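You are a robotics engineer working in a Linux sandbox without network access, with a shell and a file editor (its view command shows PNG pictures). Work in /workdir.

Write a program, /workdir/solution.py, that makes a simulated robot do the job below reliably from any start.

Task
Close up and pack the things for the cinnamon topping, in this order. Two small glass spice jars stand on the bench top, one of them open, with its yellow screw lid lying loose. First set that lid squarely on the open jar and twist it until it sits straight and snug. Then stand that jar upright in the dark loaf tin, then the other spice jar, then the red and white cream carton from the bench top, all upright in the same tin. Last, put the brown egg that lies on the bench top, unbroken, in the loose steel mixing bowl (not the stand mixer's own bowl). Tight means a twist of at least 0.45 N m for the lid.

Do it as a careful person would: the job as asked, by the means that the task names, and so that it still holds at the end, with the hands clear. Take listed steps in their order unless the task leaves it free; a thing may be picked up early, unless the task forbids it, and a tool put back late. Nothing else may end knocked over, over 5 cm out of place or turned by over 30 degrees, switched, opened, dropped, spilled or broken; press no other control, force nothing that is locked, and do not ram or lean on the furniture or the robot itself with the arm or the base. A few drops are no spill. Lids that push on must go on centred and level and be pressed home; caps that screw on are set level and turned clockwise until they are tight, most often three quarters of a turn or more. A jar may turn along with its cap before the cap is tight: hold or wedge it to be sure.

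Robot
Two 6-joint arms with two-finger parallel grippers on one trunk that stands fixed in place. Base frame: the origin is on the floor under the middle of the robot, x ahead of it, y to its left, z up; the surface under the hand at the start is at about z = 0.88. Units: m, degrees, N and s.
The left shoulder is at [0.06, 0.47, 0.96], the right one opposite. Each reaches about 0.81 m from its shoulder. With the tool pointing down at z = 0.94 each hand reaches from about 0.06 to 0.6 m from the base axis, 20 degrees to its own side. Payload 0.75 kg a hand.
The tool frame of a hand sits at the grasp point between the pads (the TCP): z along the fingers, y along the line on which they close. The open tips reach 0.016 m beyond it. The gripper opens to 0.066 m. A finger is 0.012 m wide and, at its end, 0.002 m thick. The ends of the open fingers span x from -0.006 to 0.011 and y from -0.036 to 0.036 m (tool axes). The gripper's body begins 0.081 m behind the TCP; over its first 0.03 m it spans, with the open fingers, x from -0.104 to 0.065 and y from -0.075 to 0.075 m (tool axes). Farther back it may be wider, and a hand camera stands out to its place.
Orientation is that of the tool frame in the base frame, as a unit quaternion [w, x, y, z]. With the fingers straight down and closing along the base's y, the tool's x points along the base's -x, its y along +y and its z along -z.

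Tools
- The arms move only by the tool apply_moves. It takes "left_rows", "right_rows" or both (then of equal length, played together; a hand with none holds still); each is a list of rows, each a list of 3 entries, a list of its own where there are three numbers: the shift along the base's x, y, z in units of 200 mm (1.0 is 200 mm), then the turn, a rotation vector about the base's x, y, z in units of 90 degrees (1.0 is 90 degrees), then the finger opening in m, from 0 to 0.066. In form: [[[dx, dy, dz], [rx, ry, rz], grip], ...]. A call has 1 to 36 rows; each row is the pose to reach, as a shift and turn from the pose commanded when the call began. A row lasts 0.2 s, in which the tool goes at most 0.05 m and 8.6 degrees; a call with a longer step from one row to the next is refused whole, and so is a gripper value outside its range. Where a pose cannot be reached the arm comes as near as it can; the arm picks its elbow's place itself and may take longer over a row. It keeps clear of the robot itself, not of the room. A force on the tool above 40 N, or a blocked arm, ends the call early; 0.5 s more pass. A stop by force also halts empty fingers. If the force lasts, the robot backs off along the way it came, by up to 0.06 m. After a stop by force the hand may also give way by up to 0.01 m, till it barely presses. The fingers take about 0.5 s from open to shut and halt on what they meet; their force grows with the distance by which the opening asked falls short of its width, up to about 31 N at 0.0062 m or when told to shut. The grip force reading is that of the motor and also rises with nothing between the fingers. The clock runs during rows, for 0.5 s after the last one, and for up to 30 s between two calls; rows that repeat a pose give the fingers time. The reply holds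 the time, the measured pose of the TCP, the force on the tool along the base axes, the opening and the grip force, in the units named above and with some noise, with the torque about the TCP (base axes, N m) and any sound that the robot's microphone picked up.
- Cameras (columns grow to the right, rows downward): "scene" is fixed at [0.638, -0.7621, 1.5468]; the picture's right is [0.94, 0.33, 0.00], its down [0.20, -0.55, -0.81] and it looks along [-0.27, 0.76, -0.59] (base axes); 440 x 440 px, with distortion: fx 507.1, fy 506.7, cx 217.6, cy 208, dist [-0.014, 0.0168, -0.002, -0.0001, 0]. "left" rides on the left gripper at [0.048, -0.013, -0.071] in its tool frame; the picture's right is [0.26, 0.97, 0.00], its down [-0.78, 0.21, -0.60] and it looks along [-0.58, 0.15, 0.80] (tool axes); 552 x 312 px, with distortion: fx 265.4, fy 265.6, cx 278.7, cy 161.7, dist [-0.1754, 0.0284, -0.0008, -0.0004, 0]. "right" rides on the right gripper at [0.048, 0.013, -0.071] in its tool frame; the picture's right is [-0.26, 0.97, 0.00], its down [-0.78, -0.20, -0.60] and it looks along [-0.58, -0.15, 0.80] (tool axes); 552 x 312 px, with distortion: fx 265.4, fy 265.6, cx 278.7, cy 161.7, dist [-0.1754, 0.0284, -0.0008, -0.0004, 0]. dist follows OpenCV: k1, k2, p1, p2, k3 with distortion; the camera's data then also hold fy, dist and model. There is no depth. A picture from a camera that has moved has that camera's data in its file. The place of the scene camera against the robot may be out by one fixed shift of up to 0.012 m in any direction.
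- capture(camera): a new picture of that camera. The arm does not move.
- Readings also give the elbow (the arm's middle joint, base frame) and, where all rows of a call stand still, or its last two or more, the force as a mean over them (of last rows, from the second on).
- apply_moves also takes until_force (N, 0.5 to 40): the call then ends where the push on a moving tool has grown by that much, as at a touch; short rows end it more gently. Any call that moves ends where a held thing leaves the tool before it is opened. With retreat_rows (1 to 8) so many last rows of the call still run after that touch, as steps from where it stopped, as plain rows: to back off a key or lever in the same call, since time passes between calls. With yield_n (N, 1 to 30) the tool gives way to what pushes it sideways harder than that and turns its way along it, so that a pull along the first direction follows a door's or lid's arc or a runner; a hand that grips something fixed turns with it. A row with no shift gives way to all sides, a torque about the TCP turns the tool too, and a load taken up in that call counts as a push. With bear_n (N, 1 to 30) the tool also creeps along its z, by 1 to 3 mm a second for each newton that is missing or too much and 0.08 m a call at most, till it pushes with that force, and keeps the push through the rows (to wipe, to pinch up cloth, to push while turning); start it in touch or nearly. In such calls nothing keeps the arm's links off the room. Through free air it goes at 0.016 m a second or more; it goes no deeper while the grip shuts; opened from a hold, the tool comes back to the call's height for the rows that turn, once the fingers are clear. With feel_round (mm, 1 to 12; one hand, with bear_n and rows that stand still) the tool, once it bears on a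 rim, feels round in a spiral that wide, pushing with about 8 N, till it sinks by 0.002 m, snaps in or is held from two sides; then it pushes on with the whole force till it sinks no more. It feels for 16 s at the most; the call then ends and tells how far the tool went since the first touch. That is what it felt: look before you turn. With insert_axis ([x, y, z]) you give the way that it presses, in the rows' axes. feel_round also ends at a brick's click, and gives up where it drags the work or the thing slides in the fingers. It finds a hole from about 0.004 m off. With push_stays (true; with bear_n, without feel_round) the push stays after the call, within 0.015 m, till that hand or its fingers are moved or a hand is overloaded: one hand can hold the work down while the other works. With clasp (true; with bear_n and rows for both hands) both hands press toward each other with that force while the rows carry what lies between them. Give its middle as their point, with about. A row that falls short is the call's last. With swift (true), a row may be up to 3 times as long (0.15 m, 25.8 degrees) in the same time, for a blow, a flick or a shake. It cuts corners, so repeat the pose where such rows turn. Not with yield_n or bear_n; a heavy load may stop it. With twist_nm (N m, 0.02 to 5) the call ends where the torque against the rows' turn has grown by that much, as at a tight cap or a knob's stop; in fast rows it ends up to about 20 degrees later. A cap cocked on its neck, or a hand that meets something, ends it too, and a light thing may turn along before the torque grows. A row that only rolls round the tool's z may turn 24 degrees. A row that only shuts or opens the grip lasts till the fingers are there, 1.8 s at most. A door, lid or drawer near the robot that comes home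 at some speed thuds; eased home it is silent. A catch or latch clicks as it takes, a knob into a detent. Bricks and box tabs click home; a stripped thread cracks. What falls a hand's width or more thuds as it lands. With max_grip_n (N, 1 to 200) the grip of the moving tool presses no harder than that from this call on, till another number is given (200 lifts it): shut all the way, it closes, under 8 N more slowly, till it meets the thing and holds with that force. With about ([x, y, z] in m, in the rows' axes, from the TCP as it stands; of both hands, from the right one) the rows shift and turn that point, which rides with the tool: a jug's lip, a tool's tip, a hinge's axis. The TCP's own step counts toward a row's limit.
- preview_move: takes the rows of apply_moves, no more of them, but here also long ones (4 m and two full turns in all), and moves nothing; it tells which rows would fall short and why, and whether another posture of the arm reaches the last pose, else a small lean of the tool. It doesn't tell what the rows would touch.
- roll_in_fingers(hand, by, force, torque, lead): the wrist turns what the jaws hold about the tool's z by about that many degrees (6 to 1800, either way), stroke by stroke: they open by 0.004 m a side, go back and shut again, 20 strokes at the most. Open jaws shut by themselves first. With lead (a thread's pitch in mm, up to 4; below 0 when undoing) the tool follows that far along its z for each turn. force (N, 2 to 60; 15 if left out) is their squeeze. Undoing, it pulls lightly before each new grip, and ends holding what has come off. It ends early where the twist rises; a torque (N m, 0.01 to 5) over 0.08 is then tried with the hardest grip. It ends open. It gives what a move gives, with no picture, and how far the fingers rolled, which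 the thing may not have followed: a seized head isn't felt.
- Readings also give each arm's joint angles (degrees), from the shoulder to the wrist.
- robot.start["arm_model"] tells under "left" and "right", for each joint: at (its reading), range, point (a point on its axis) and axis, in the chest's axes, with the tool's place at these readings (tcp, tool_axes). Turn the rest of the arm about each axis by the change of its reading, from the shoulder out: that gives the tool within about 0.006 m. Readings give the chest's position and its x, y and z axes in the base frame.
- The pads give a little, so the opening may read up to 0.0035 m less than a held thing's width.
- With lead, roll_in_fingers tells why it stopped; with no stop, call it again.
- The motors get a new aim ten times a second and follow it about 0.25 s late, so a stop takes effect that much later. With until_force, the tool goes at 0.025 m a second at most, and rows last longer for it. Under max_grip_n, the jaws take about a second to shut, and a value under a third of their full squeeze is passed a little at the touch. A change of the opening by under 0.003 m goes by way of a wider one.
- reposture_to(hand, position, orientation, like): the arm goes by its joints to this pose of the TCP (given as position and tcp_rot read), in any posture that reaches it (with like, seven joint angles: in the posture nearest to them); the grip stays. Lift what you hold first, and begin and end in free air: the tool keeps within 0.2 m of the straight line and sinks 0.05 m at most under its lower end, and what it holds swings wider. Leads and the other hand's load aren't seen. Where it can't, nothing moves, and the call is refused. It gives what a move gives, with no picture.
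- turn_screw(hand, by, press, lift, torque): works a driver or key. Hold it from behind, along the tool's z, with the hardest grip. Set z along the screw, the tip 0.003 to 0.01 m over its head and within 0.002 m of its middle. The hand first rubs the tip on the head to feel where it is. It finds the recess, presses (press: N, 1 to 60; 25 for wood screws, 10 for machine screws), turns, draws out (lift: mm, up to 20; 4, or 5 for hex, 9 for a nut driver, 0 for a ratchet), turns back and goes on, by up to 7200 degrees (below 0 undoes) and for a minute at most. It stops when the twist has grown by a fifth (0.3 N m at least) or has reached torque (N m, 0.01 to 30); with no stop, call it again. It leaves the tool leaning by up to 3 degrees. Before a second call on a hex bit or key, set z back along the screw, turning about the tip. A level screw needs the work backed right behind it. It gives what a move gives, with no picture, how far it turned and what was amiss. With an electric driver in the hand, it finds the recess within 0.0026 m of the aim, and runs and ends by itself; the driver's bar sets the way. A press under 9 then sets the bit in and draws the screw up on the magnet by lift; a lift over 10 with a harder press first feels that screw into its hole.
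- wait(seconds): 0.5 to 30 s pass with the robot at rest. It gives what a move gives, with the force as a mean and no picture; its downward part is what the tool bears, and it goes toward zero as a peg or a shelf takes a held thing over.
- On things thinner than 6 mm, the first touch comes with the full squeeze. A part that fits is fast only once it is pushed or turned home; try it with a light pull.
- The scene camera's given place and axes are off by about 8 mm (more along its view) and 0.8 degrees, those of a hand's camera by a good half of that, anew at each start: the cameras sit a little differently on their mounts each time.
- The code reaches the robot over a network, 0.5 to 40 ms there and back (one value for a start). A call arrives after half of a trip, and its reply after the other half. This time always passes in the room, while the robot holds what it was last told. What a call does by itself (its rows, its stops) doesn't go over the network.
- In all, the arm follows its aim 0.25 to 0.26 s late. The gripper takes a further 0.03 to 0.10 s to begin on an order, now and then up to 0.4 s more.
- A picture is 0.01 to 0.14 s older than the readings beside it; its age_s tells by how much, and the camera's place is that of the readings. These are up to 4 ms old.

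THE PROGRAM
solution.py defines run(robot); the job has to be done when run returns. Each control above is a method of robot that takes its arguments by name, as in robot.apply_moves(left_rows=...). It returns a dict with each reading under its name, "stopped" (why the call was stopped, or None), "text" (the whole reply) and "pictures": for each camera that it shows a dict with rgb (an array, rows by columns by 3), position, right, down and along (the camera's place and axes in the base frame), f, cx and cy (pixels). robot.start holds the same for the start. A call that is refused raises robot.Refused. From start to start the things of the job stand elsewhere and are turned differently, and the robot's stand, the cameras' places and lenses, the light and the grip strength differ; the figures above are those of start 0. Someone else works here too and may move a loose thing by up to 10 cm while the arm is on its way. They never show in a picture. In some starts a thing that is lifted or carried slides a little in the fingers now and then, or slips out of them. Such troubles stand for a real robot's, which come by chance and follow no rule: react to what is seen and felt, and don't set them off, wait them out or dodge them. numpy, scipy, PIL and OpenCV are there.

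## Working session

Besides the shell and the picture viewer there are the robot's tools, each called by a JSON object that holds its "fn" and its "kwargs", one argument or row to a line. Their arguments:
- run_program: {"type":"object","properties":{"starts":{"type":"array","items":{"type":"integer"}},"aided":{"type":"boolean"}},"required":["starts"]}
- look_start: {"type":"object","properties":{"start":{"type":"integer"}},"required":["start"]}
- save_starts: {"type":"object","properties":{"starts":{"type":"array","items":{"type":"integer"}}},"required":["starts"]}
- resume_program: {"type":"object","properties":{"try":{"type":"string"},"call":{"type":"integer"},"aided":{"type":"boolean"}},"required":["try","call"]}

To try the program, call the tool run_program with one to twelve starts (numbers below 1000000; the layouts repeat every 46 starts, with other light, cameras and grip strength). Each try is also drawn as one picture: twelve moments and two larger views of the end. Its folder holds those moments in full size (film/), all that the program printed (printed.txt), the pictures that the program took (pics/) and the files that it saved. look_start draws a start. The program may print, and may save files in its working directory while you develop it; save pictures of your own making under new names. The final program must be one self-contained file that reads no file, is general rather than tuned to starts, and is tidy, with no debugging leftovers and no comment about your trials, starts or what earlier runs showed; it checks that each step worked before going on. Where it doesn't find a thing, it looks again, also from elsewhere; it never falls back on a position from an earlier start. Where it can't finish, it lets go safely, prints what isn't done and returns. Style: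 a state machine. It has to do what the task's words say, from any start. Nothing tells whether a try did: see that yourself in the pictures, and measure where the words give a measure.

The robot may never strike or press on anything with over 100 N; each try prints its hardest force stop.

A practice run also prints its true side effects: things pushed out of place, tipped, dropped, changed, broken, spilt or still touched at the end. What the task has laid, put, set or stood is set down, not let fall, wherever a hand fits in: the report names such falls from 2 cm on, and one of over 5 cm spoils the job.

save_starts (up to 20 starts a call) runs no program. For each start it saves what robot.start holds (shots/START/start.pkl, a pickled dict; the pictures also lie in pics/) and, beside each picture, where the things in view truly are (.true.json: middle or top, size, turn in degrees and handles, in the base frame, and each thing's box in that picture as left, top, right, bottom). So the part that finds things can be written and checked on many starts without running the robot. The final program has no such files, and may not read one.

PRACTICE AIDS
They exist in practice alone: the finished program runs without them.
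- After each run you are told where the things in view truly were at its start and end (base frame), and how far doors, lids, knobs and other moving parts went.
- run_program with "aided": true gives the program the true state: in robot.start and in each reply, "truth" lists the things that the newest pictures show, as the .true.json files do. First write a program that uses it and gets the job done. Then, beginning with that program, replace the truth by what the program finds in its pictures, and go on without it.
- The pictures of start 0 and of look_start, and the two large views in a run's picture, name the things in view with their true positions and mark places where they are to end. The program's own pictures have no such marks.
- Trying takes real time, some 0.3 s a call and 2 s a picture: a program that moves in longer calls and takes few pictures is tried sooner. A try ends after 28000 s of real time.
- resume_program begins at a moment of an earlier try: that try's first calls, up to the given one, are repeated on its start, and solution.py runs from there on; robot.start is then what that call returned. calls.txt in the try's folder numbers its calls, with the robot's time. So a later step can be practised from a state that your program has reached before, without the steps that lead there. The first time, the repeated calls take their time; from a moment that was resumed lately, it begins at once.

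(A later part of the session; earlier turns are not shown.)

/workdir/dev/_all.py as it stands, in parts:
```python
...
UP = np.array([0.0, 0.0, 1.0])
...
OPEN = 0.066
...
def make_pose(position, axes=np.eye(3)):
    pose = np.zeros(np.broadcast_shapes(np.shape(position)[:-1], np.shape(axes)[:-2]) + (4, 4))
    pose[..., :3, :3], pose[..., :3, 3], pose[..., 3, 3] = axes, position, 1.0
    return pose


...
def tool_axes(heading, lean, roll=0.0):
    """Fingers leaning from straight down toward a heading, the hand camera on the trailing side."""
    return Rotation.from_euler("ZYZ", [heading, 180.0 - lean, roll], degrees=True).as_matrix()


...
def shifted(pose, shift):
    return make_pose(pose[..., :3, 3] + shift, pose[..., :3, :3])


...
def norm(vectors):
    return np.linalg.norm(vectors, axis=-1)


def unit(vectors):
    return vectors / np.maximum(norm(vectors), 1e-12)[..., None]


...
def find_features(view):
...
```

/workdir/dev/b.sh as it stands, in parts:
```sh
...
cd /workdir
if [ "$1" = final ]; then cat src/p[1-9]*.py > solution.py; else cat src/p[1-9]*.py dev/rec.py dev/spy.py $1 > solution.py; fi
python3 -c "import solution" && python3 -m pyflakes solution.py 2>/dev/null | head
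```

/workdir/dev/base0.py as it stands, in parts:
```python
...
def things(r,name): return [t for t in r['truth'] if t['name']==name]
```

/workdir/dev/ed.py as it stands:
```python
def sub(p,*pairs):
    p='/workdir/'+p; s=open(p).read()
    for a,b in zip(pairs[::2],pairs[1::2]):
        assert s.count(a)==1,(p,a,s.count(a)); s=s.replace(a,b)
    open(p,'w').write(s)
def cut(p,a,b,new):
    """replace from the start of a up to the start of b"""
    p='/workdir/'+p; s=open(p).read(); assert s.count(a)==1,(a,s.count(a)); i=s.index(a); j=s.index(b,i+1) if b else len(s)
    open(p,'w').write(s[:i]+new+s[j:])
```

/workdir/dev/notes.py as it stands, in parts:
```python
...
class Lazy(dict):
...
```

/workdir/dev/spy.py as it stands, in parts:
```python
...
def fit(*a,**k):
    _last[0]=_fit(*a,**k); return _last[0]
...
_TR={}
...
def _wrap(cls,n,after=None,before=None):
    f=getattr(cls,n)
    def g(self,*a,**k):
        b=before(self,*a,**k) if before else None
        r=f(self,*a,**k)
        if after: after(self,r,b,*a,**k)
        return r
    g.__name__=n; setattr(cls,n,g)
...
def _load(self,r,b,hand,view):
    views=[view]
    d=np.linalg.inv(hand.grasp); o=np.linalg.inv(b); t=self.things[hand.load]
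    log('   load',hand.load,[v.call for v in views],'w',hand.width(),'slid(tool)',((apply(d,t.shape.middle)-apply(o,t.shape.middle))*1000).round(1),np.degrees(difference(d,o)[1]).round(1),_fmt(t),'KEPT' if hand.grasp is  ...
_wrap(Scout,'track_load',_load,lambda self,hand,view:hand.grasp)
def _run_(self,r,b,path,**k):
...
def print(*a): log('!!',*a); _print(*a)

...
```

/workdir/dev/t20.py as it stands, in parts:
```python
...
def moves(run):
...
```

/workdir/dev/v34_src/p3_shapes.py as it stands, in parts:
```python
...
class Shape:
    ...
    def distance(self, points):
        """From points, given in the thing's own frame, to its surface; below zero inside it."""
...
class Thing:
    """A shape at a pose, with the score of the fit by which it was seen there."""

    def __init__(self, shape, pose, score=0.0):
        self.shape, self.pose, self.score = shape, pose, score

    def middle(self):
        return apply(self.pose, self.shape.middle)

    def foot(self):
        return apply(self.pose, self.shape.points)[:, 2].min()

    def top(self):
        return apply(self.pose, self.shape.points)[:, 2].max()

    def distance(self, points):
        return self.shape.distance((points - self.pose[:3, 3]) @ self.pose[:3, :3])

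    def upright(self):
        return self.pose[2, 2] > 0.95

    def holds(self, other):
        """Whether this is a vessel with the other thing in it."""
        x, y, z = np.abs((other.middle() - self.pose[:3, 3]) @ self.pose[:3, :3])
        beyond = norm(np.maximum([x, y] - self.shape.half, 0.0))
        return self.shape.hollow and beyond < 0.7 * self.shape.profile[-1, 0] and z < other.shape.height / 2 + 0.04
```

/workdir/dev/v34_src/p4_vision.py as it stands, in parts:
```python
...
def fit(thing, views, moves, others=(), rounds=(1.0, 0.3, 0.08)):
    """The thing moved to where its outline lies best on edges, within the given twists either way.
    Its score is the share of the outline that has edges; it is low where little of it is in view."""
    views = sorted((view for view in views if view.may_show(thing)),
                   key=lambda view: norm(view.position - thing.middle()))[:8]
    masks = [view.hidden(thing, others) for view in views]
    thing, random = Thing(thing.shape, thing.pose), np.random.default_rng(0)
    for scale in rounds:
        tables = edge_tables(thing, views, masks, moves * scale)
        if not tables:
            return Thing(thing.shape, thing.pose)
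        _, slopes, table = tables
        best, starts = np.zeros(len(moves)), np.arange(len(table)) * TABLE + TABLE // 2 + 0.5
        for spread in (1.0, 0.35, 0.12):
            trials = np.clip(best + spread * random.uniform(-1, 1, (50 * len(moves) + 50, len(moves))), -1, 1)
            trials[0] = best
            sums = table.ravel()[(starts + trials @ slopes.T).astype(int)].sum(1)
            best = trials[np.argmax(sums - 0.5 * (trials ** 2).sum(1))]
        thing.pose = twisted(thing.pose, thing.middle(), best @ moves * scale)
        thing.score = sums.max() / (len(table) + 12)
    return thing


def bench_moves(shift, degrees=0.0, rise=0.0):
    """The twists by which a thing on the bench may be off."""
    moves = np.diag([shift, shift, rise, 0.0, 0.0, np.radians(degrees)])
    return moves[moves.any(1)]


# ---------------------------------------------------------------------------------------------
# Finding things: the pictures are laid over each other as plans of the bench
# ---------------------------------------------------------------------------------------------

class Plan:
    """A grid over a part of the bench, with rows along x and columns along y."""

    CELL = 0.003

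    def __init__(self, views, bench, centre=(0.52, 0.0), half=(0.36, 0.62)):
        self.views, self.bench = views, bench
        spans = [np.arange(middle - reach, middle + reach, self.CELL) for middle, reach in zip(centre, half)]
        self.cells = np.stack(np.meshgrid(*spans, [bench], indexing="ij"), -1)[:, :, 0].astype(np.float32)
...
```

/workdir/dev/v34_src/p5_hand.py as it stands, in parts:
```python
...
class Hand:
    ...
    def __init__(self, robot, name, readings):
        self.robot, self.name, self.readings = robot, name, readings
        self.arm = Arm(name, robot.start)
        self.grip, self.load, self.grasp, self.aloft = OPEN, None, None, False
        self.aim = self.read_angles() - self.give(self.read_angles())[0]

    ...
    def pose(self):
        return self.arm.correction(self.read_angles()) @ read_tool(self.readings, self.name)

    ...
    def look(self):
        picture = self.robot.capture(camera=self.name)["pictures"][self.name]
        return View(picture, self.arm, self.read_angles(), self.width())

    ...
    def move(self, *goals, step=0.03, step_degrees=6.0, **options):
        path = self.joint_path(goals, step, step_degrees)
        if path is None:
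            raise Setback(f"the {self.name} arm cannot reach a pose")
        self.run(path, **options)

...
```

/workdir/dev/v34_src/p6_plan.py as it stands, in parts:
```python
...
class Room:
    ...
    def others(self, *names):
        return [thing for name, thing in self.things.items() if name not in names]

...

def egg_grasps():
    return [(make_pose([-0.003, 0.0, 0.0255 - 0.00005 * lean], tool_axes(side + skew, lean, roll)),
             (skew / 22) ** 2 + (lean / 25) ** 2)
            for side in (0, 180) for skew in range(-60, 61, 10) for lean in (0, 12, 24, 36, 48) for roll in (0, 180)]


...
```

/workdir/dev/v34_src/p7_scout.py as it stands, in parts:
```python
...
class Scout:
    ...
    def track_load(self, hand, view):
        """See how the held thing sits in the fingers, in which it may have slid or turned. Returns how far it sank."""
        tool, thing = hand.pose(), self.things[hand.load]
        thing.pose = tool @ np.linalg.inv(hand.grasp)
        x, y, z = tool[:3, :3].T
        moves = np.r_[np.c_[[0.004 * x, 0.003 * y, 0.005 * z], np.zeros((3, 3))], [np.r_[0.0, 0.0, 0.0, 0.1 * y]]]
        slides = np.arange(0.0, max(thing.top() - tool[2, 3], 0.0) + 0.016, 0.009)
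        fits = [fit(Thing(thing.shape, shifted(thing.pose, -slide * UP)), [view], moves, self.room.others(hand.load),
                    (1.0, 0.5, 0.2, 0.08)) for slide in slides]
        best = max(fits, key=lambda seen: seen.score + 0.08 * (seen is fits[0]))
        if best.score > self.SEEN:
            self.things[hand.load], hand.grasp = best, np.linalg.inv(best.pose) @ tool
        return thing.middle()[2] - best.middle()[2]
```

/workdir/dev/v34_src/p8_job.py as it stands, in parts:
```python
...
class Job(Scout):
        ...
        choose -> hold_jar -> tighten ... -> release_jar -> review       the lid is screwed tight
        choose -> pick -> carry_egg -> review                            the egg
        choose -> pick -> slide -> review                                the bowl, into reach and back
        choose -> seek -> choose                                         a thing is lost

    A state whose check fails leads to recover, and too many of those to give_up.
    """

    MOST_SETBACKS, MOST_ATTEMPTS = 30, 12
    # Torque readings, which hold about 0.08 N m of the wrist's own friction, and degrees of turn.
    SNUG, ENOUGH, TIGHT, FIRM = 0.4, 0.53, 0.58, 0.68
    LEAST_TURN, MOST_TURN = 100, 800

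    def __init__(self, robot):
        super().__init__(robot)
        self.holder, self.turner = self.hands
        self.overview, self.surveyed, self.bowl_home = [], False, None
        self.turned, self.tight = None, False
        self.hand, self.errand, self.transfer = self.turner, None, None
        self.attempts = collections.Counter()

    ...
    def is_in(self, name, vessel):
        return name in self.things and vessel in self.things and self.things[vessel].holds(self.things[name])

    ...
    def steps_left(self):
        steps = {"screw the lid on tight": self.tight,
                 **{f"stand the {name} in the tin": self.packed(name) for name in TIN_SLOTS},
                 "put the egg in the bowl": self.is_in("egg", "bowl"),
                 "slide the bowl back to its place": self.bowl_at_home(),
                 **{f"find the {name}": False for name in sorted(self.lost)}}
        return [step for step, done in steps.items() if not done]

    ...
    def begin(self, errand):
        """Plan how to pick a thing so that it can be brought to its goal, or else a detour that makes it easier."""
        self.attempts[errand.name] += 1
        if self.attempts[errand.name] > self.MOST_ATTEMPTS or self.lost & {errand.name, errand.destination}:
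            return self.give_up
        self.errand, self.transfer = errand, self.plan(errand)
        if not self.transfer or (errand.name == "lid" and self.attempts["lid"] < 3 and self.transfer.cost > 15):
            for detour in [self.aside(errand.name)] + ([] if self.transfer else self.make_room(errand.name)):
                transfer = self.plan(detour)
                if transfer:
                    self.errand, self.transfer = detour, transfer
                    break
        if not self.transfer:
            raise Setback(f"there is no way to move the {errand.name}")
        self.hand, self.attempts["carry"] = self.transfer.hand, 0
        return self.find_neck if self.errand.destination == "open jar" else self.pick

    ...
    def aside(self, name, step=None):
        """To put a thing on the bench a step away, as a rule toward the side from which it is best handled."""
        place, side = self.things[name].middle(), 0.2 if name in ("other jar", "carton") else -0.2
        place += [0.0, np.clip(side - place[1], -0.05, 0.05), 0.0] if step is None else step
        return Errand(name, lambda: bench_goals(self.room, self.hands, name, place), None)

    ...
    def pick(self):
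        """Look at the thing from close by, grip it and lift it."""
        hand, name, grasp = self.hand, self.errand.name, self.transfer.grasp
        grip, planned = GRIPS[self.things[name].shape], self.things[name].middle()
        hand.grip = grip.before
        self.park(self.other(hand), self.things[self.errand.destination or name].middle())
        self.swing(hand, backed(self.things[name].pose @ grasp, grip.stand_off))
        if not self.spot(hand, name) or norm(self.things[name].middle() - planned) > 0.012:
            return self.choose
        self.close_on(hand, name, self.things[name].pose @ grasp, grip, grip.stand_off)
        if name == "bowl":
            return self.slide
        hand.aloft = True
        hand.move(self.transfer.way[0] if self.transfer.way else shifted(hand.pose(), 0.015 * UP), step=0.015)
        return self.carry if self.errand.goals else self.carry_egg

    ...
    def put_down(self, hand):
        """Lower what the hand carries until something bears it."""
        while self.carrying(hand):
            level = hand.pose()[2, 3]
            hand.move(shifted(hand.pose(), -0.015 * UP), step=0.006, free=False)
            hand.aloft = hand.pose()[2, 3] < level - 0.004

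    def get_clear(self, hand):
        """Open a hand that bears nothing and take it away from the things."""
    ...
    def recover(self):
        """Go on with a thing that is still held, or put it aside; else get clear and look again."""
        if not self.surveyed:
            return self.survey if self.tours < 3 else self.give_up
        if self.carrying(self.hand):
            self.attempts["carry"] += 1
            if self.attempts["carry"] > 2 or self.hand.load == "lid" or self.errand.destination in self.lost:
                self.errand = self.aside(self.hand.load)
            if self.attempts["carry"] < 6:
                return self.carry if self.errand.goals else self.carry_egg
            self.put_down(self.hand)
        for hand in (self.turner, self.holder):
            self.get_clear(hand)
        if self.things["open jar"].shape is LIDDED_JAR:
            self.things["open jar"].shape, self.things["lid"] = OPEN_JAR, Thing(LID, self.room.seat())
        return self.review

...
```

```bash
cd /workdir && python3 - <<'E'
import sys; sys.path.insert(0,'dev')
from ed import *
sub('src/p3_shapes.py','''    """A shape at a pose, with the score of the fit by which it was seen there."""

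    def __init__(self, shape, pose, score=0.0):
        self.shape, self.pose, self.score = shape, pose, score
''','''    """A shape at a pose, with the score of the fit by which it was seen there and its number of outline points."""

    def __init__(self, shape, pose, score=0.0):
        self.shape, self.pose, self.score, self.shown = shape, pose, score, 0
''')
sub('src/p4_vision.py','''        thing.score = sums.max() / (len(table) + 12)
''','''        thing.score, thing.shown = sums.max() / (len(table) + 12), len(table)
''','''    return moves[moves.any(1)]
''','''    return moves[moves.any(1)]


def slide_by_print(thing, before, view):
    """How far a held thing has sunk since an earlier picture by its hand; None if too little print shows on it."""
    (rays, marks), (new_rays, new_marks) = find_features(before), find_features(view)
    rays, points = rays @ view.pose[:3, :3].T, np.tile(view.position, (len(rays), 1))
    for _ in range(20):
        points += thing.distance(points)[:, None] * rays
    old, new = np.nonzero((marks @ new_marks.T > 0.92) & (thing.distance(points) < 0.001)[:, None])
    slides = np.arange(-0.005, 0.07, 0.001)
    expected = unit((points[old] - slides[:, None, None] * UP - view.position) @ view.pose[:3, :3])
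    votes = np.exp(-(norm(expected - new_rays[new]) / 0.04) ** 2).sum(1)
    return slides[votes.argmax()] if votes.max() > 12 else None
''')
sub('src/p5_hand.py','''        self.grip, self.load, self.grasp, self.aloft = OPEN, None, None, False
''','''        self.grip, self.load, self.grasp, self.load_view, self.aloft = OPEN, None, None, None, False
''')
cut('src/p7_scout.py','''        slides = np.arange(0.0, max(thing.top()''',None,'''        slide = slide_by_print(thing, hand.load_view, view) if thing.shape.height > 0.08 else None
        slides = np.arange(0.0, max(thing.top() - tool[2, 3], 0.0) + 0.016, 0.009) if slide is None else [slide]
        guesses = [Thing(thing.shape, shifted(thing.pose, -slide * UP)) for slide in slides]
        fits = [fit(guess, [view], moves, self.room.others(hand.load), (1.0, 0.5, 0.2, 0.08)) for guess in guesses]
        best = max(fits, key=lambda seen: seen.score * seen.shown / (seen.shown + 60) + 0.06 * (seen is fits[0]))
        best = self.things[hand.load] = best if best.score > self.SEEN else guesses[0]
        hand.grasp, hand.load_view = np.linalg.inv(best.pose) @ tool, view
        return thing.middle()[2] - best.middle()[2]
''')
sub('src/p6_plan.py','''def egg_grasps():
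    return [(make_pose([-0.003, 0.0, 0.0255 - 0.00005 * lean], tool_axes(side + skew, lean, roll)),
             (skew / 22) ** 2 + (lean / 25) ** 2)
''','''def egg_grasps():
    """Across the egg. Held far askew it may squirt out, so such grasps serve only to move it aside."""
    return [(make_pose([-0.003, 0.0, 0.0255 - 0.00005 * lean], tool_axes(side + skew, lean, roll)),
             (skew / 22) ** 2 + 50 * (abs(skew) > 35) + (lean / 25) ** 2)
''')
sub('src/p8_job.py','''    MOST_SETBACKS, MOST_ATTEMPTS = 30, 12
''','''    MOST_SETBACKS, MOST_ATTEMPTS = 30, 12
    AWKWARD = {"lid": 15, "egg": 50}  # the cost of a plan from which the thing is first moved to a better place
''','''        self.turned, self.tight = None, False
''','''        self.turned, self.tight, self.egg_fell = None, False, False
''','''                 "put the egg in the bowl": self.is_in("egg", "bowl"),
''','''                 "put the egg in the bowl unharmed": self.is_in("egg", "bowl") and not self.egg_fell,
''','''        if not self.transfer or (errand.name == "lid" and self.attempts["lid"] < 3 and self.transfer.cost > 15):
''','''        limit = self.AWKWARD.get(errand.name, np.inf) if self.attempts[errand.name] < 3 else np.inf
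        if not self.transfer or self.transfer.cost > limit:
''','''        hand.aloft = True
        hand.move(self.transfer.way[0]''','''        hand.load_view, hand.aloft = self.look(hand), True
        hand.move(self.transfer.way[0]''','''            self.put_down(self.hand)
        for hand in (self.turner, self.holder):
            self.get_clear(hand)
''','''            self.put_down(self.hand)
        self.egg_fell |= self.hand.load == "egg" and self.hand.aloft and self.hand.pose()[2, 3] > self.room.bench + 0.08
        for hand in (self.turner, self.holder):
            self.get_clear(hand)
''')
sub('dev/spy.py',"""'KEPT' if hand.grasp is b else '',f'sank""","""'print',_TR.pop('print',['-'])[0],f'sank""","""_wrap(Scout,'track_load',""","""_sbp=slide_by_print
def slide_by_print(*a):
    r=_sbp(*a); _TR['print']=[None if r is None else round(r*1000)]; return r
_wrap(Scout,'track_load',""")
E
awk 'length>120{print FILENAME": "FNR}' src/*.py; tail -16 src/p7_scout.py; dev/b.sh; grep -l "lid does not come to rest\|does not run on" runs/03*/out.txt | while read f; do echo $f $(grep -c "lid does not come to rest" $f) $(grep -c "does not run on" $f); done
```

```text
                self.search(name)

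    def track_load(self, hand, view):
        """See how the held thing sits in the fingers, in which it may have slid or turned. Returns how far it sank."""
        tool, thing = hand.pose(), self.things[hand.load]
        thing.pose = tool @ np.linalg.inv(hand.grasp)
        x, y, z = tool[:3, :3].T
        moves = np.r_[np.c_[[0.004 * x, 0.003 * y, 0.005 * z], np.zeros((3, 3))], [np.r_[0.0, 0.0, 0.0, 0.1 * y]]]
        slide = slide_by_print(thing, hand.load_view, view) if thing.shape.height > 0.08 else None
        slides = np.arange(0.0, max(thing.top() - tool[2, 3], 0.0) + 0.016, 0.009) if slide is None else [slide]
        guesses = [Thing(thing.shape, shifted(thing.pose, -slide * UP)) for slide in slides]
        fits = [fit(guess, [view], moves, self.room.others(hand.load), (1.0, 0.5, 0.2, 0.08)) for guess in guesses]
        best = max(fits, key=lambda seen: seen.score * seen.shown / (seen.shown + 60) + 0.06 * (seen is fits[0]))
        best = self.things[hand.load] = best if best.score > self.SEEN else guesses[0]
        hand.grasp, hand.load_view = np.linalg.inv(best.pose) @ tool, view
        return thing.middle()[2] - best.middle()[2]
runs/032_start59/out.txt 1 0
runs/032_start61/out.txt 1 0
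runs/033_start4621/out.txt 1 0
runs/033_start4624/out.txt 1 0
runs/034_start23019/out.txt 4 0
```

```bash
cd /workdir && grep -n "!!" runs/034_start23019/out.txt | cut -c1-150; awk '/== find_neck/{f=1} f' runs/034_start23019/out.txt | grep -v "^.\{0,16\}  *track" | cut -c1-170 | head -120
```

```text
64:[89 198s] !! Setback in carry: the open jar is not where it was
128:[143 267s] !! Setback in set_down: the lid does not come to rest in its place
190:[193 330s] !! Setback in set_down: the lid does not come to rest in its place
249:[243 393s] !! Setback in set_down: the lid does not come to rest in its place
311:[297 461s] !! Setback in set_down: the lid does not come to rest in its place
577:[508 797s] !! The job is done.
[71 161s] == find_neck lid real 461s
[72 167s]       r [ 0.3064 -0.0242  1.0123] err [ 0.6 -0.9 -2.8] 0.4 F [ -4. -10.  -2.] w 0.0593  
[73 167s]    sight open jar [73] d [-1.3 -1.8  1.1] [ 0.3045 -0.0251  0.8803] tilt0 s0.52 
[73 167s] == pick lid real 474s
[73 167s]    plan right cost 7.2 lean 0 h 0.022 q [54. 19. 95.  0. 66. -6.] goal [ 0.3058 -0.0233  0.9681]
[74 171s]       r [ 0.3102 -0.1225  0.9651] err [-1.1  1.   2.3] 0.4 F [ 0. -1.  6.] w 0.0593  
[75 171s]    sight lid [75] d [-0.1 -0.   0.4] [ 0.3112 -0.1235  0.8811] tilt0 s0.56 
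[76 173s]       r [ 0.3118 -0.1227  0.9147] err [ 0.6  0.8 -0.5] 0.1 F [0. 1. 6.] w 0.0593  
[77 174s]       r [ 0.3113 -0.1235  0.903 ] err [ 0.1  0.  -0.1] 0.1 F [1. 2. 7.] w 0.0593  
[78 176s]       grip r 0.0 w 0.0377 31.4 [ 0.3115 -0.1236  0.9025] 
[79 179s]       r [ 0.3126 -0.1234  1.022 ] err [ 1.3  0.1 -2.1] 0.3 F [ 2.  2. -7.] w 0.0377  
[79 179s] == carry lid real 499s
[80 179s]       truth lid [0.311, -0.119, 1.008] -90.0 0
[80 179s]    load lid [80] w 0.0377 slid(tool) [ 0.1  0.9 -1.9] [-0.   0.6  0. ] [ 0.3117 -0.1232  1.0025] tilt1 s0.69  sank -2
[81 179s]    stays open jar False [80, 81] 0.15 mark 0.17
[81 179s]    SEARCH open jar
[82 183s]       l [0.4132 0.2481 1.173 ] err [ 2.7  0.6 -1. ] 0.3 F [-18.   6. -15.] w 0.066  
[84 187s]       l [0.2292 0.1503 1.1642] err [-2.8 -0.7  3.2] 0.2 F [  8. -12.  10.] w 0.066  
[85 187s]       truth lid [0.311, -0.119, 1.011] -90.0 0
[86 191s]       l [0.1965 0.0262 1.1469] err [ 0.8  0.8 -2.5] 0.3 F [ -5.  24. -18.] w 0.066  
[88 198s]       l [0.2685 0.3809 1.1693] err [-1.5  0.9 -0.7] 0.3 F [ 8. -0. 10.] w 0.066  
[89 198s]       truth lid [0.311, -0.118, 1.014] -90.0 1
[89 198s]    stays open jar True [83, 85, 87] 0.73 mark 0.83
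[89 198s]    sight open jar [83, 85, 87] d [-1.4 -0.4  0.6] [ 0.3031 -0.0255  0.8809] tilt0 s0.71 
[89 198s] !! Setback in carry: the open jar is not where it was
[89 198s] == recover lid real 559s
[89 198s] == carry lid real 559s
[90 198s]    load lid [90] w 0.0377 slid(tool) [ 0.2 -0.1 -0.1] [-0.  -0.2  0. ] [ 0.3117 -0.1224  1.0082] tilt0 s0.71  sank -0
[92 200s]       r [ 0.303  -0.1806  1.0285] err [-2.8 -0.5  0.9] 0.4 F [ 9. 14.  4.] w 0.0377  
[93 200s]       truth lid [0.302, -0.176, 1.015] -90.0 0
[93 200s]    load lid [93] w 0.0377 slid(tool) [-0.   0.3 -0. ] [-0.  -0.5  0. ] [ 0.302  -0.1802  1.0091] tilt1 s0.73  sank -0
[94 200s] == set_down lid real 576s
[95 202s]       r [ 0.3061 -0.1801  1.0294] err [0.  0.1 0.9] 0.3 F [-10. -10.  -6.] w 0.0377  
[96 204s]       r [ 0.3085 -0.1806  0.9314] err [ 2.4 -0.4  1.2] 0.5 F [-0. -0.  5.] w 0.0377  
[97 205s]       r [ 0.3066 -0.1796  0.9168] err [ 0.5  0.6 -1.4] 0.4 F [2. 1. 5.] w 0.0377  
[98 207s]       r [ 0.305  -0.1793  0.9025] err [-1.1  0.9  5.3] 0.2 F [ 2.  1. 19.] w 0.0377 press 
[99 208s]       r [ 0.3054 -0.1793  0.902 ] err [-0.7  0.9  9.9] 1.0 F [ 1.  2. 27.] w 0.0377 press 
[101 210s]       grip r 0.0514 w 0.0515 0.0 [ 0.3048 -0.1792  0.9022] 
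[102 213s]       r [ 0.3022 -0.1805  0.9761] err [-2.6 -1.3 -1.2] 0.2 F [ 2.  2. -8.] w 0.0515  
[102 213s] == review lid real 601s
[103 213s]       truth lid [0.304, -0.175, 0.889] -90.0 0
[104 217s]       r [ 0.2704 -0.3791  1.1722] err [0.4 0.9 2.2] 0.3 F [ 3.  2. -7.] w 0.0515  
[106 217s]    sight lid [103, 106] d [-0.9  1.2  1.3] [ 0.3041 -0.1788  0.8821] tilt0 s0.66 
[106 217s] == choose lid real 615s
[106 217s] == find_neck lid real 615s
[107 222s]       r [ 0.3016 -0.0257  1.0141] err [-1.5 -0.2 -2.8] 0.2 F [2. 2. 6.] w 0.0595  
[108 222s]    sight open jar [108] d [1.  0.6 1.4] [ 0.3042 -0.0249  0.8822] tilt0 s0.53 
[108 222s] == pick lid real 628s
[108 222s]    plan right cost 6.7 lean 0 h 0.022 q [ 50.  11. 107.   0.  62.   5.] goal [ 0.3031 -0.0255  0.9699]
[109 227s]       r [ 0.3074 -0.1795  0.9658] err [ 3.3 -0.6  1.7] 0.2 F [ 0. -1.  6.] w 0.0595  
[110 227s]    sight lid [110] d [0.  0.  0.7] [ 0.3041 -0.1788  0.8828] tilt0 s0.70 
[111 228s]       r [ 0.3024 -0.1774  0.9633] err [-1.7  1.4 -1.5] 0.2 F [11. 12.  1.] w 0.0595  
[112 230s]       r [ 0.3054 -0.1806  0.9196] err [ 1.3 -1.8  2.8] 0.3 F [ 1. -1.  6.] w 0.0595  
[113 231s]       r [ 0.3007 -0.1767  0.9038] err [-3.4  2.1 -1. ] 0.4 F [1. 1. 6.] w 0.0595  
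[114 232s]       r [ 0.3056 -0.1788  0.9042] err [ 1.5 -0.  -0.5] 0.3 F [ -9. -10.  -1.] w 0.0595  
[115 234s]       r [ 0.3047 -0.179   0.9046] err [ 0.6 -0.2 -0.1] 0.0 F [ 2. -1. -8.] w 0.0595  
[116 235s]       grip r 0.0 w 0.038 32.4 [ 0.304  -0.1783  0.905 ] 
[117 238s]       r [ 0.305  -0.1792  1.0264] err [ 1.  -0.4  0.5] 0.1 F [ 2.  1. -8.] w 0.038  
[117 238s] == carry lid real 670s
[118 238s]       truth lid [0.304, -0.175, 1.011] -90.0 0
[118 238s]    load lid [118] w 0.038 slid(tool) [ 0.   0.4 -0.9] [-0.   0.5 -0. ] [ 0.3044 -0.1792  1.005 ] tilt1 s0.69  sank -1
[120 241s]       r [ 0.3059 -0.0242  1.0273] err [1.3 0.8 0.9] 0.1 F [-12. -22.  -9.] w 0.038  
[121 241s]       truth lid [0.304, -0.02, 1.011] -74.0 0
[121 241s]    load lid [121] w 0.038 slid(tool) [-0.1  0.3 -0.1] [-0.  -0.7 -0. ] [ 0.3053 -0.0239  1.006 ] tilt1 s0.59  sank -0
[122 241s] == set_down lid real 687s
[123 242s]       r [ 0.3035 -0.0257  1.0097] err [-1.3 -0.7 -0.8] 0.6 F [13. 25.  5.] w 0.038  
[124 243s]       r [ 0.3051 -0.0262  1.01  ] err [ 0.3 -1.1 -0.5] 0.3 F [ 8. 17.  2.] w 0.038  
[125 244s]       r [ 0.3051 -0.0246  1.0117] err [0.2 0.5 1.2] 0.4 F [-10. -20.  -7.] w 0.038  
[126 245s]       r [ 0.3054 -0.024   1.0114] err [0.5 1.1 0.9] 0.3 F [-11. -20.  -8.] w 0.038  
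[127 247s]       r [ 0.3035 -0.0261  1.0049] err [-1.4 -1.   9.3] 0.9 F [ 9. 20. 11.] w 0.038 press 
[128 248s]       r [ 0.3057 -0.0258  1.0099] err [-0.7 -0.8 -0.6] 0.3 F [-12. -18.  -7.] w 0.038  
[129 249s]       r [ 0.3063 -0.0247  1.0104] err [-0.2  0.4 -0.1] 0.4 F [-11. -21.  -8.] w 0.038  
[130 251s]       r [ 0.3056 -0.026   1.0052] err [-0.9 -1.   9.6] 1.2 F [11. 20. 11.] w 0.038 press 
[131 252s]       r [ 0.304  -0.0232  1.0104] err [-0.9  0.2 -0.1] 0.4 F [-11. -21.  -8.] w 0.038  
[132 254s]       r [ 0.3046 -0.0232  1.0035] err [-0.3  0.2  7.9] 0.7 F [ 0.  3. 14.] w 0.038 press 
[133 255s]       r [ 0.303  -0.0253  1.0081] err [-0.3 -0.3 -2.4] 0.6 F [ -8. -15.  -8.] w 0.038  
[134 256s]       r [ 0.3018 -0.0253  1.011 ] err [-1.5 -0.2  0.5] 0.3 F [12. 25.  6.] w 0.038  
[135 257s]       r [ 0.3052 -0.0253  1.0126] err [ 1.9 -0.3  2.1] 0.4 F [-12. -19.  -8.] w 0.038  
[136 258s]       r [ 0.3026 -0.026   1.0087] err [-0.7 -1.  -1.8] 0.5 F [2. 4. 6.] w 0.038  
[137 260s]       r [ 0.3037 -0.0253  1.0019] err [ 0.4 -0.2  6.4] 0.6 F [ 6. 14.  6.] w 0.038 press 
[138 261s]       r [ 0.3059 -0.0257  1.012 ] err [1.1 1.  1.4] 0.5 F [ -6. -12.  -3.] w 0.038  
[139 262s]       r [ 0.3027 -0.0277  1.0083] err [-2.2 -1.1 -2.2] 0.5 F [13. 25.  6.] w 0.038  
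[140 263s]       r [ 0.3056 -0.0258  1.011 ] err [0.8 0.8 0.5] 0.5 F [-12. -20.  -7.] w 0.038  
[141 264s]       r [ 0.3056 -0.0265  1.0117] err [0.7 0.2 1.2] 0.4 F [-12. -20.  -7.] w 0.038  
[142 266s]       r [ 0.3053 -0.0265  1.0059] err [ 0.5  0.2 10.3] 0.9 F [10. 20. 11.] w 0.038 press 
[143 267s]       r [ 0.305  -0.0245  1.0271] err [ 0.1  0.6 -0.2] 0.1 F [ -4. -11.  -2.] w 0.038  
[143 267s] !! Setback in set_down: the lid does not come to rest in its place
[143 267s] == recover lid real 776s
[143 267s] == carry lid real 776s
[144 267s]       truth lid [0.302, -0.021, 1.011] -74.0 5
[144 267s]    load lid [144] w 0.038 slid(tool) [ 0.5  0.2 -0.4] [-0.   6.3 -0. ] [ 0.3033 -0.0256  1.0062] tilt6 s0.61  sank -0
[146 269s]       r [ 0.3052 -0.0933  1.0255] err [-0.3 -2.4 -1.6] 0.4 F [10. 17.  5.] w 0.038  
[147 269s]       truth lid [0.304, -0.088, 1.01] -74.0 1
[147 269s]    load lid [147] w 0.038 slid(tool) [ 0.   0.3 -0.2] [ 0.  -0.7 -0. ] [ 0.3043 -0.0923  1.0047] tilt0 s0.68  sank -0
[148 269s] == set_down lid real 792s
[149 271s]       r [ 0.3072 -0.0896  1.028 ] err [1.1 1.  2.5] 0.5 F [-10. -14.  -6.] w 0.038  
[150 274s]       r [ 0.3082 -0.0892  0.9299] err [ 2.1  1.4 -1.6] 0.2 F [0. 0. 6.] w 0.038  
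[151 275s]       r [ 0.3067 -0.0914  0.919 ] err [ 0.6 -0.8 -0.5] 0.2 F [1. 0. 6.] w 0.038  
[152 277s]       r [ 0.3047 -0.0905  0.9047] err [-1.4  0.2  6.2] 0.4 F [ 4.  1. 17.] w 0.038 press 
[153 278s]       r [ 0.3046 -0.0902  0.9045] err [-1.5  0.4 11. ] 1.2 F [ 2. -1. 21.] w 0.038 press 
[155 280s]       grip r 0.052 w 0.052 0.0 [ 0.3032 -0.0895  0.9046] 
[156 282s]       r [ 0.3013 -0.0897  0.9803] err [-1.8 -0.1  0.7] 0.4 F [ 2.  2. -9.] w 0.052  
[156 282s] == review lid real 830s
[157 282s]       truth lid [0.302, -0.084, 0.889] -57.0 0
[158 287s]       r [ 0.2702 -0.3797  1.1688] err [ 0.3  0.4 -1.2] 0.3 F [10.  3.  7.] w 0.052  
[160 287s]    sight lid [157, 160] d [-1.1  2.4  0.6] [ 0.3039 -0.0876  0.8813] tilt0 s0.48 
[160 287s] == choose lid real 844s
[160 287s] == find_neck lid real 844s
[161 292s]       r [ 0.3011 -0.026   1.0203] err [-3.1 -1.1  2. ] 0.3 F [-2. -4.  4.] w 0.0598  
[162 292s]    sight open jar [162] d [ 0.   0.3 -0.3] [ 0.3042 -0.0246  0.882 ] tilt0 s0.55 
[162 292s] == pick lid real 854s
[162 292s]    plan right cost 7.7 lean 0 h 0.022 q [ 57.  23.  88.  -0.  69. -18.] goal [ 0.3042 -0.0249  0.9712]
[163 296s]       r [ 0.307  -0.0881  0.964 ] err [ 3.1 -0.5  0.6] 0.6 F [-2. -3.  2.] w 0.0598  
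[164 296s]    sight lid [164] d [ 0.1 -0.1  0.3] [ 0.304  -0.0877  0.8817] tilt0 s0.49 
[165 297s]       r [ 0.3041 -0.0869  0.9645] err [0.1 0.7 0.9] 0.3 F [ -8. -15.  -4.] w 0.0598  
[166 299s]       r [ 0.3035 -0.087   0.9144] err [-0.5  0.6 -1.3] 0.6 F [1. 2. 4.] w 0.0598  
[167 300s]       r [ 0.3033 -0.0882  0.9024] err [-0.7 -0.6 -1.2] 0.4 F [-1. -1.  4.] w 0.0598  
[168 302s]       r [ 0.3044 -0.0868  0.9052] err [0.4 0.8 1.6] 0.1 F [ -9. -13.  -1.] w 0.0598  
[169 303s]       r [ 0.3035 -0.0887  0.9024] err [-0.5 -1.1 -1.3] 0.1 F [-1. -1.  3.] w 0.0598  
[170 304s]       r [ 0.3053 -0.0855  0.9054] err [1.3 2.1 1.8] 0.2 F [-10. -13.  -2.] w 0.0598  
```

```bash
cd /workdir && sed -n 1,420p runs/034_start23019/out.txt | awk 'NR>40' | grep "truth spice\|truth lid\|sight open jar\|load lid\|== set_down\|!!\|press" | cut -c1-150 | head -100
```

```text
[73 167s]    sight open jar [73] d [-1.3 -1.8  1.1] [ 0.3045 -0.0251  0.8803] tilt0 s0.52 
[80 179s]       truth lid [0.311, -0.119, 1.008] -90.0 0
[80 179s]    load lid [80] w 0.0377 slid(tool) [ 0.1  0.9 -1.9] [-0.   0.6  0. ] [ 0.3117 -0.1232  1.0025] tilt1 s0.69  sank -2
[85 187s]       truth lid [0.311, -0.119, 1.011] -90.0 0
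[89 198s]       truth lid [0.311, -0.118, 1.014] -90.0 1
[89 198s]    sight open jar [83, 85, 87] d [-1.4 -0.4  0.6] [ 0.3031 -0.0255  0.8809] tilt0 s0.71 
[89 198s] !! Setback in carry: the open jar is not where it was
[90 198s]    load lid [90] w 0.0377 slid(tool) [ 0.2 -0.1 -0.1] [-0.  -0.2  0. ] [ 0.3117 -0.1224  1.0082] tilt0 s0.71  sank -0
[93 200s]       truth lid [0.302, -0.176, 1.015] -90.0 0
[93 200s]    load lid [93] w 0.0377 slid(tool) [-0.   0.3 -0. ] [-0.  -0.5  0. ] [ 0.302  -0.1802  1.0091] tilt1 s0.73  sank -0
[94 200s] == set_down lid real 576s
[98 207s]       r [ 0.305  -0.1793  0.9025] err [-1.1  0.9  5.3] 0.2 F [ 2.  1. 19.] w 0.0377 press 
[99 208s]       r [ 0.3054 -0.1793  0.902 ] err [-0.7  0.9  9.9] 1.0 F [ 1.  2. 27.] w 0.0377 press 
[103 213s]       truth lid [0.304, -0.175, 0.889] -90.0 0
[108 222s]    sight open jar [108] d [1.  0.6 1.4] [ 0.3042 -0.0249  0.8822] tilt0 s0.53 
[118 238s]       truth lid [0.304, -0.175, 1.011] -90.0 0
[118 238s]    load lid [118] w 0.038 slid(tool) [ 0.   0.4 -0.9] [-0.   0.5 -0. ] [ 0.3044 -0.1792  1.005 ] tilt1 s0.69  sank -1
[121 241s]       truth lid [0.304, -0.02, 1.011] -74.0 0
[121 241s]    load lid [121] w 0.038 slid(tool) [-0.1  0.3 -0.1] [-0.  -0.7 -0. ] [ 0.3053 -0.0239  1.006 ] tilt1 s0.59  sank -0
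[122 241s] == set_down lid real 687s
[127 247s]       r [ 0.3035 -0.0261  1.0049] err [-1.4 -1.   9.3] 0.9 F [ 9. 20. 11.] w 0.038 press 
[130 251s]       r [ 0.3056 -0.026   1.0052] err [-0.9 -1.   9.6] 1.2 F [11. 20. 11.] w 0.038 press 
[132 254s]       r [ 0.3046 -0.0232  1.0035] err [-0.3  0.2  7.9] 0.7 F [ 0.  3. 14.] w 0.038 press 
[137 260s]       r [ 0.3037 -0.0253  1.0019] err [ 0.4 -0.2  6.4] 0.6 F [ 6. 14.  6.] w 0.038 press 
[142 266s]       r [ 0.3053 -0.0265  1.0059] err [ 0.5  0.2 10.3] 0.9 F [10. 20. 11.] w 0.038 press 
[143 267s] !! Setback in set_down: the lid does not come to rest in its place
[144 267s]       truth lid [0.302, -0.021, 1.011] -74.0 5
[144 267s]    load lid [144] w 0.038 slid(tool) [ 0.5  0.2 -0.4] [-0.   6.3 -0. ] [ 0.3033 -0.0256  1.0062] tilt6 s0.61  sank -0
[147 269s]       truth lid [0.304, -0.088, 1.01] -74.0 1
[147 269s]    load lid [147] w 0.038 slid(tool) [ 0.   0.3 -0.2] [ 0.  -0.7 -0. ] [ 0.3043 -0.0923  1.0047] tilt0 s0.68  sank -0
[148 269s] == set_down lid real 792s
[152 277s]       r [ 0.3047 -0.0905  0.9047] err [-1.4  0.2  6.2] 0.4 F [ 4.  1. 17.] w 0.038 press 
[153 278s]       r [ 0.3046 -0.0902  0.9045] err [-1.5  0.4 11. ] 1.2 F [ 2. -1. 21.] w 0.038 press 
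[157 282s]       truth lid [0.302, -0.084, 0.889] -57.0 0
[162 292s]    sight open jar [162] d [ 0.   0.3 -0.3] [ 0.3042 -0.0246  0.882 ] tilt0 s0.55 
[173 308s]       truth lid [0.3, -0.088, 1.011] -57.0 0
[173 308s]    load lid [173] w 0.038 slid(tool) [ 0.9  1.  -1.6] [ 0.  -2.2  0. ] [ 0.3009 -0.0917  1.0051] tilt2 s0.58  sank -2
[176 310s]       truth lid [0.302, -0.019, 1.01] -42.0 2
[176 310s]    load lid [176] w 0.038 slid(tool) [-0.1  0.1 -0.2] [ 0.   1.6 -0. ] [ 0.3042 -0.0236  1.0048] tilt2 s0.60  sank -0
[177 310s] == set_down lid real 910s
[180 314s]       r [ 0.3047 -0.0228  1.0056] err [-0.7 -1.4  9.6] 1.3 F [12. 21. 10.] w 0.038 press 
[183 318s]       r [ 0.3075 -0.0211  1.0055] err [0.6 0.4 9.5] 0.9 F [13. 20. 12.] w 0.038 press 
[185 320s]       r [ 0.3046 -0.0198  1.0054] err [-0.7  0.1  9.4] 0.7 F [12. 20. 12.] w 0.038 press 
[187 323s]       r [ 0.3035 -0.0219  1.0054] err [-0.2 -0.5  9.4] 0.7 F [11. 22.  9.] w 0.038 press 
[192 329s]       r [ 0.3046 -0.0227  1.0051] err [-0.7  0.3  9.2] 1.5 F [11. 21. 10.] w 0.038 press 
[193 330s] !! Setback in set_down: the lid does not come to rest in its place
[194 330s]    load lid [194] w 0.038 slid(tool) [0.1 0.3 0.1] [-0.   1.1  0. ] [ 0.3042 -0.024   1.004 ] tilt0 s0.57  sank 0
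[197 332s]    load lid [197] w 0.038 slid(tool) [-0.2 -0.6  0. ] [ 0.  -0.3 -0. ] [ 0.303  -0.0905  1.0047] tilt0 s0.57  sank 0
[198 332s] == set_down lid real 994s
[201 338s]       r [ 0.3077 -0.0869  0.905 ] err [1.1 0.5 5.2] 0.7 F [ 4.  6. 18.] w 0.038 press 
[202 339s]       r [ 0.3077 -0.0865  0.905 ] err [ 1.1  1.  10.1] 1.0 F [ 2. -0. 23.] w 0.038 press 
[206 343s]       truth lid [0.305, -0.084, 0.889] -57.0 0
[211 354s]    sight open jar [211] d [ 0.1 -0.4 -1.1] [ 0.3043 -0.025   0.8809] tilt0 s0.56 
[221 368s]       truth lid [0.304, -0.085, 1.012] -57.0 0
[221 368s]    load lid [221] w 0.038 slid(tool) [-1.   0.9 -3.5] [-0.  3. -0.] [ 0.3046 -0.0896  1.0071] tilt3 s0.59  sank -4
[224 370s]    load lid [224] w 0.038 slid(tool) [ 0.  -0.1 -0.1] [-0.   0.1 -0. ] [ 0.304  -0.0243  1.0058] tilt0 s0.59  sank -0
[225 370s] == set_down lid real 1108s
[230 376s]       r [ 0.3042 -0.0259  1.0061] err [-1.1 -1.5 12.1] 1.3 F [11. 17. 10.] w 0.038 press 
[234 381s]       r [ 0.3058 -0.0251  1.0062] err [-1.1 -0.7 12.2] 1.3 F [10. 17. 10.] w 0.038 press 
[237 385s]       r [ 0.3056 -0.0233  1.005 ] err [ 0.3 -0.5 11. ] 1.1 F [ 7. 16. 16.] w 0.038 press 
[240 389s]       r [ 0.3041 -0.0258  1.0044] err [ 0.4 -1.4 10.4] 0.9 F [ 8. 19. 10.] w 0.038 press 
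[242 392s]       r [ 0.3047 -0.0257  1.0048] err [-0.6  0.3 10.8] 1.3 F [10. 18. 10.] w 0.038 press 
[243 393s] !! Setback in set_down: the lid does not come to rest in its place
[244 393s]       truth lid [0.302, -0.022, 1.012] -57.0 1
[244 393s]    load lid [244] w 0.038 slid(tool) [0.3 0.2 0.1] [-0.   0.5 -0. ] [ 0.3034 -0.0256  1.0065] tilt0 s0.62  sank 0
[247 395s]    load lid [247] w 0.038 slid(tool) [ 0.2  0.  -0. ] [0. 1. 0.] [ 0.303  -0.0905  1.0057] tilt1 s0.59  sank -0
[248 395s] == set_down lid real 1192s
[251 401s]       r [ 0.3061 -0.0883  0.9045] err [-0.2  0.9  5.5] 0.4 F [ 2.  5. 16.] w 0.038 press 
[252 402s]       r [ 0.3063 -0.088   0.9044] err [ 0.1  1.3 10.3] 0.8 F [ 1.  4. 21.] w 0.038 press 
[261 416s]    sight open jar [261] d [-0.2  0.4  2.2] [ 0.3041 -0.0246  0.8831] tilt0 s0.62 
[268 427s]    load lid [268] w 0.0377 slid(tool) [ 0.4  1.  -1.4] [-0.  -2.9 -0. ] [ 0.3066 -0.0865  1.0059] tilt3 s0.58  sank -1
[271 430s]    load lid [271] w 0.0377 slid(tool) [ 0.2  0.1 -0.2] [ 0.   1.8 -0. ] [ 0.3039 -0.0251  1.0047] tilt2 s0.59  sank -0
[272 430s] == set_down lid real 1297s
[278 437s]       r [ 0.3051 -0.0255  1.0032] err [-0.3 -0.8  8.4] 0.8 F [11. 21. 10.] w 0.0377 press 
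[283 443s]       r [ 0.3073 -0.0238  1.0033] err [0.3 0.9 8.5] 1.0 F [10. 21.  9.] w 0.0377 press 
[288 450s]       r [ 0.3055 -0.0239  1.0032] err [ 0.  -0.8  8.4] 0.8 F [ 7. 13.  8.] w 0.0377 press 
[291 453s]       r [ 0.3036 -0.0256  1.0034] err [-0.3 -0.9  8.6] 1.0 F [10. 21. 10.] w 0.0377 press 
[296 460s]       r [ 0.3054 -0.0254  1.0033] err [-0.1  0.9  8.5] 0.9 F [3. 5. 1.] w 0.0377 press 
[297 461s] !! Setback in set_down: the lid does not come to rest in its place
[298 461s]    load lid [298] w 0.0377 slid(tool) [-0.2 -0.3  0.4] [ 0.  -0.4 -0. ] [ 0.3056 -0.0241  1.0069] tilt1 s0.57  sank 0
[301 463s]       truth lid [0.305, -0.118, 1.01] -87.0 2
[301 463s]    load lid [301] w 0.0377 slid(tool) [ 0.1 -0.3 -0.2] [-0.  -0.4  0. ] [ 0.3056 -0.1215  1.0039] tilt0 s0.65  sank -0
[302 463s] == set_down lid real 1388s
[305 469s]       r [ 0.3071 -0.1181  0.9034] err [1.2 1.9 5.6] 0.2 F [ 0.  2. 15.] w 0.0377 press 
[306 471s]       r [ 0.3074 -0.1177  0.903 ] err [ 1.5  2.3 10.2] 0.5 F [ 1.  3. 22.] w 0.0377 press 
[310 475s]       truth lid [0.307, -0.112, 0.889] -87.0 0
[315 485s]    sight open jar [315] d [ 0.4 -0.1 -1. ] [ 0.3045 -0.0247  0.8821] tilt0 s0.56 
[324 498s]       truth lid [0.305, -0.108, 1.011] -87.0 0
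[324 498s]    load lid [324] w 0.0377 slid(tool) [ 0.1  0.6 -2. ] [0. 1. 0.] [ 0.3063 -0.1117  1.0059] tilt0 s0.66  sank -2
[327 501s]    load lid [327] w 0.0377 slid(tool) [0.1 0.  0.1] [0.  0.7 0. ] [ 0.3057 -0.0267  1.0064] tilt1 s0.57  sank 0
[328 501s] == set_down lid real 1478s
[333 507s]       r [ 0.3046 -0.0255  0.9945] err [-0.5 -0.4 -1. ] 0.3 F [ -5. -10.  -1.] w 0.0377 press 
[334 508s]       r [ 0.3057 -0.0244  0.9939] err [0.6 0.6 4.3] 0.4 F [10. 15. 18.] w 0.0377 press 
[338 512s]       truth spice jar [0.297, -0.026, 0.93] 46.0 0
[338 512s]       truth lid [0.297, -0.026, 0.977] -87.0 0
[344 528s]    sight open jar [344] d [-3.3 -4.7 -2.1] [ 0.3012 -0.0294  0.88  ] tilt0 s0.56 
[352 541s]    sight open jar [352] d [-1.5 -0.4  2.5] [ 0.2996 -0.03    0.8826] tilt0 s0.46 
[360 550s]       r [ 0.2982 -0.0283  0.9915] err [-0.7 -0.5  8.1] 0.9 F [10. 19. 12.] w 0.0382 press 
[376 587s]       truth lid [0.295, -0.026, 0.975] 1.0 0
[381 599s]    sight open jar [376] d [3.6 0.  0.8] [ 0.3008 -0.0304  0.883 ] tilt1 s0.45 
```

```bash
cd /workdir && sed -n 1,48p runs/034_start23019/out.txt | grep "truth\|sight\|==" | cut -c1-150; cd dev; python3 - <<'E'
from notes import *
V=Lazy('034_start23019'); D=V.D
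for c in (73,108,121,144,162,176,194,211,224,244,261,271,298,315,327,338):
    tr=D['calls'][c-1][2].get('truth') or []
    print(c,[(t['name'],t['centre'],t.get('tilt')) for t in tr if t['name'] in('lid','spice jar') and abs(t['centre'][1]+.02)<.05])
E
```

```text
[0 0s] == survey  real 0s
[47 95s] == choose  real 311s
[47 95s] == pick open jar real 314s
[50 132s]    sight open jar [50] d [-1.2  0.4  2.6] [ 0.2867 -0.3118  0.8833] tilt0 s0.69 
[54 138s] == carry open jar real 375s
[55 138s]       truth spice jar [0.29, -0.308, 0.96] 14.0 0
[58 143s]       truth spice jar [0.296, -0.025, 0.96] 44.0 1
[59 143s] == set_down open jar real 405s
[66 154s] == review open jar real 437s
[67 154s]       truth spice jar [0.301, -0.022, 0.93] 44.0 0
[71 161s]    sight open jar [67] d [ 6.8  6.7 -1.6] [ 0.3058 -0.0233  0.8791] tilt0 s0.50 
[71 161s] == choose open jar real 461s
[71 161s] == find_neck lid real 461s
[73 167s]    sight open jar [73] d [-1.3 -1.8  1.1] [ 0.3045 -0.0251  0.8803] tilt0 s0.52 
[73 167s] == pick lid real 474s
[75 171s]    sight lid [75] d [-0.1 -0.   0.4] [ 0.3112 -0.1235  0.8811] tilt0 s0.56 
73 [('spice jar', [0.301, -0.022, 0.93], 0)]
108 [('spice jar', [0.301, -0.022, 0.93], 0)]
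121 [('spice jar', [0.301, -0.022, 0.93], 0), ('lid', [0.304, -0.02, 1.011], 0)]
144 [('spice jar', [0.301, -0.022, 0.93], 0), ('lid', [0.302, -0.021, 1.011], 5)]
162 [('spice jar', [0.301, -0.022, 0.93], 0)]
176 [('spice jar', [0.301, -0.022, 0.93], 0), ('lid', [0.302, -0.019, 1.01], 2)]
194 [('spice jar', [0.301, -0.021, 0.93], 0), ('lid', [0.303, -0.019, 1.01], 0)]
211 [('spice jar', [0.301, -0.021, 0.93], 0)]
224 [('spice jar', [0.301, -0.021, 0.93], 0), ('lid', [0.302, -0.02, 1.011], 3)]
244 [('spice jar', [0.302, -0.021, 0.93], 0), ('lid', [0.302, -0.022, 1.012], 1)]
261 [('spice jar', [0.302, -0.021, 0.93], 0)]
271 [('spice jar', [0.302, -0.021, 0.93], 0), ('lid', [0.303, -0.021, 1.01], 3)]
298 [('spice jar', [0.302, -0.021, 0.93], 0), ('lid', [0.304, -0.02, 1.013], 1)]
315 [('spice jar', [0.302, -0.021, 0.93], 0)]
327 [('spice jar', [0.302, -0.021, 0.93], 0), ('lid', [0.304, -0.023, 1.012], 0)]
338 [('spice jar', [0.297, -0.026, 0.93], 0), ('lid', [0.297, -0.026, 0.977], 0)]
```

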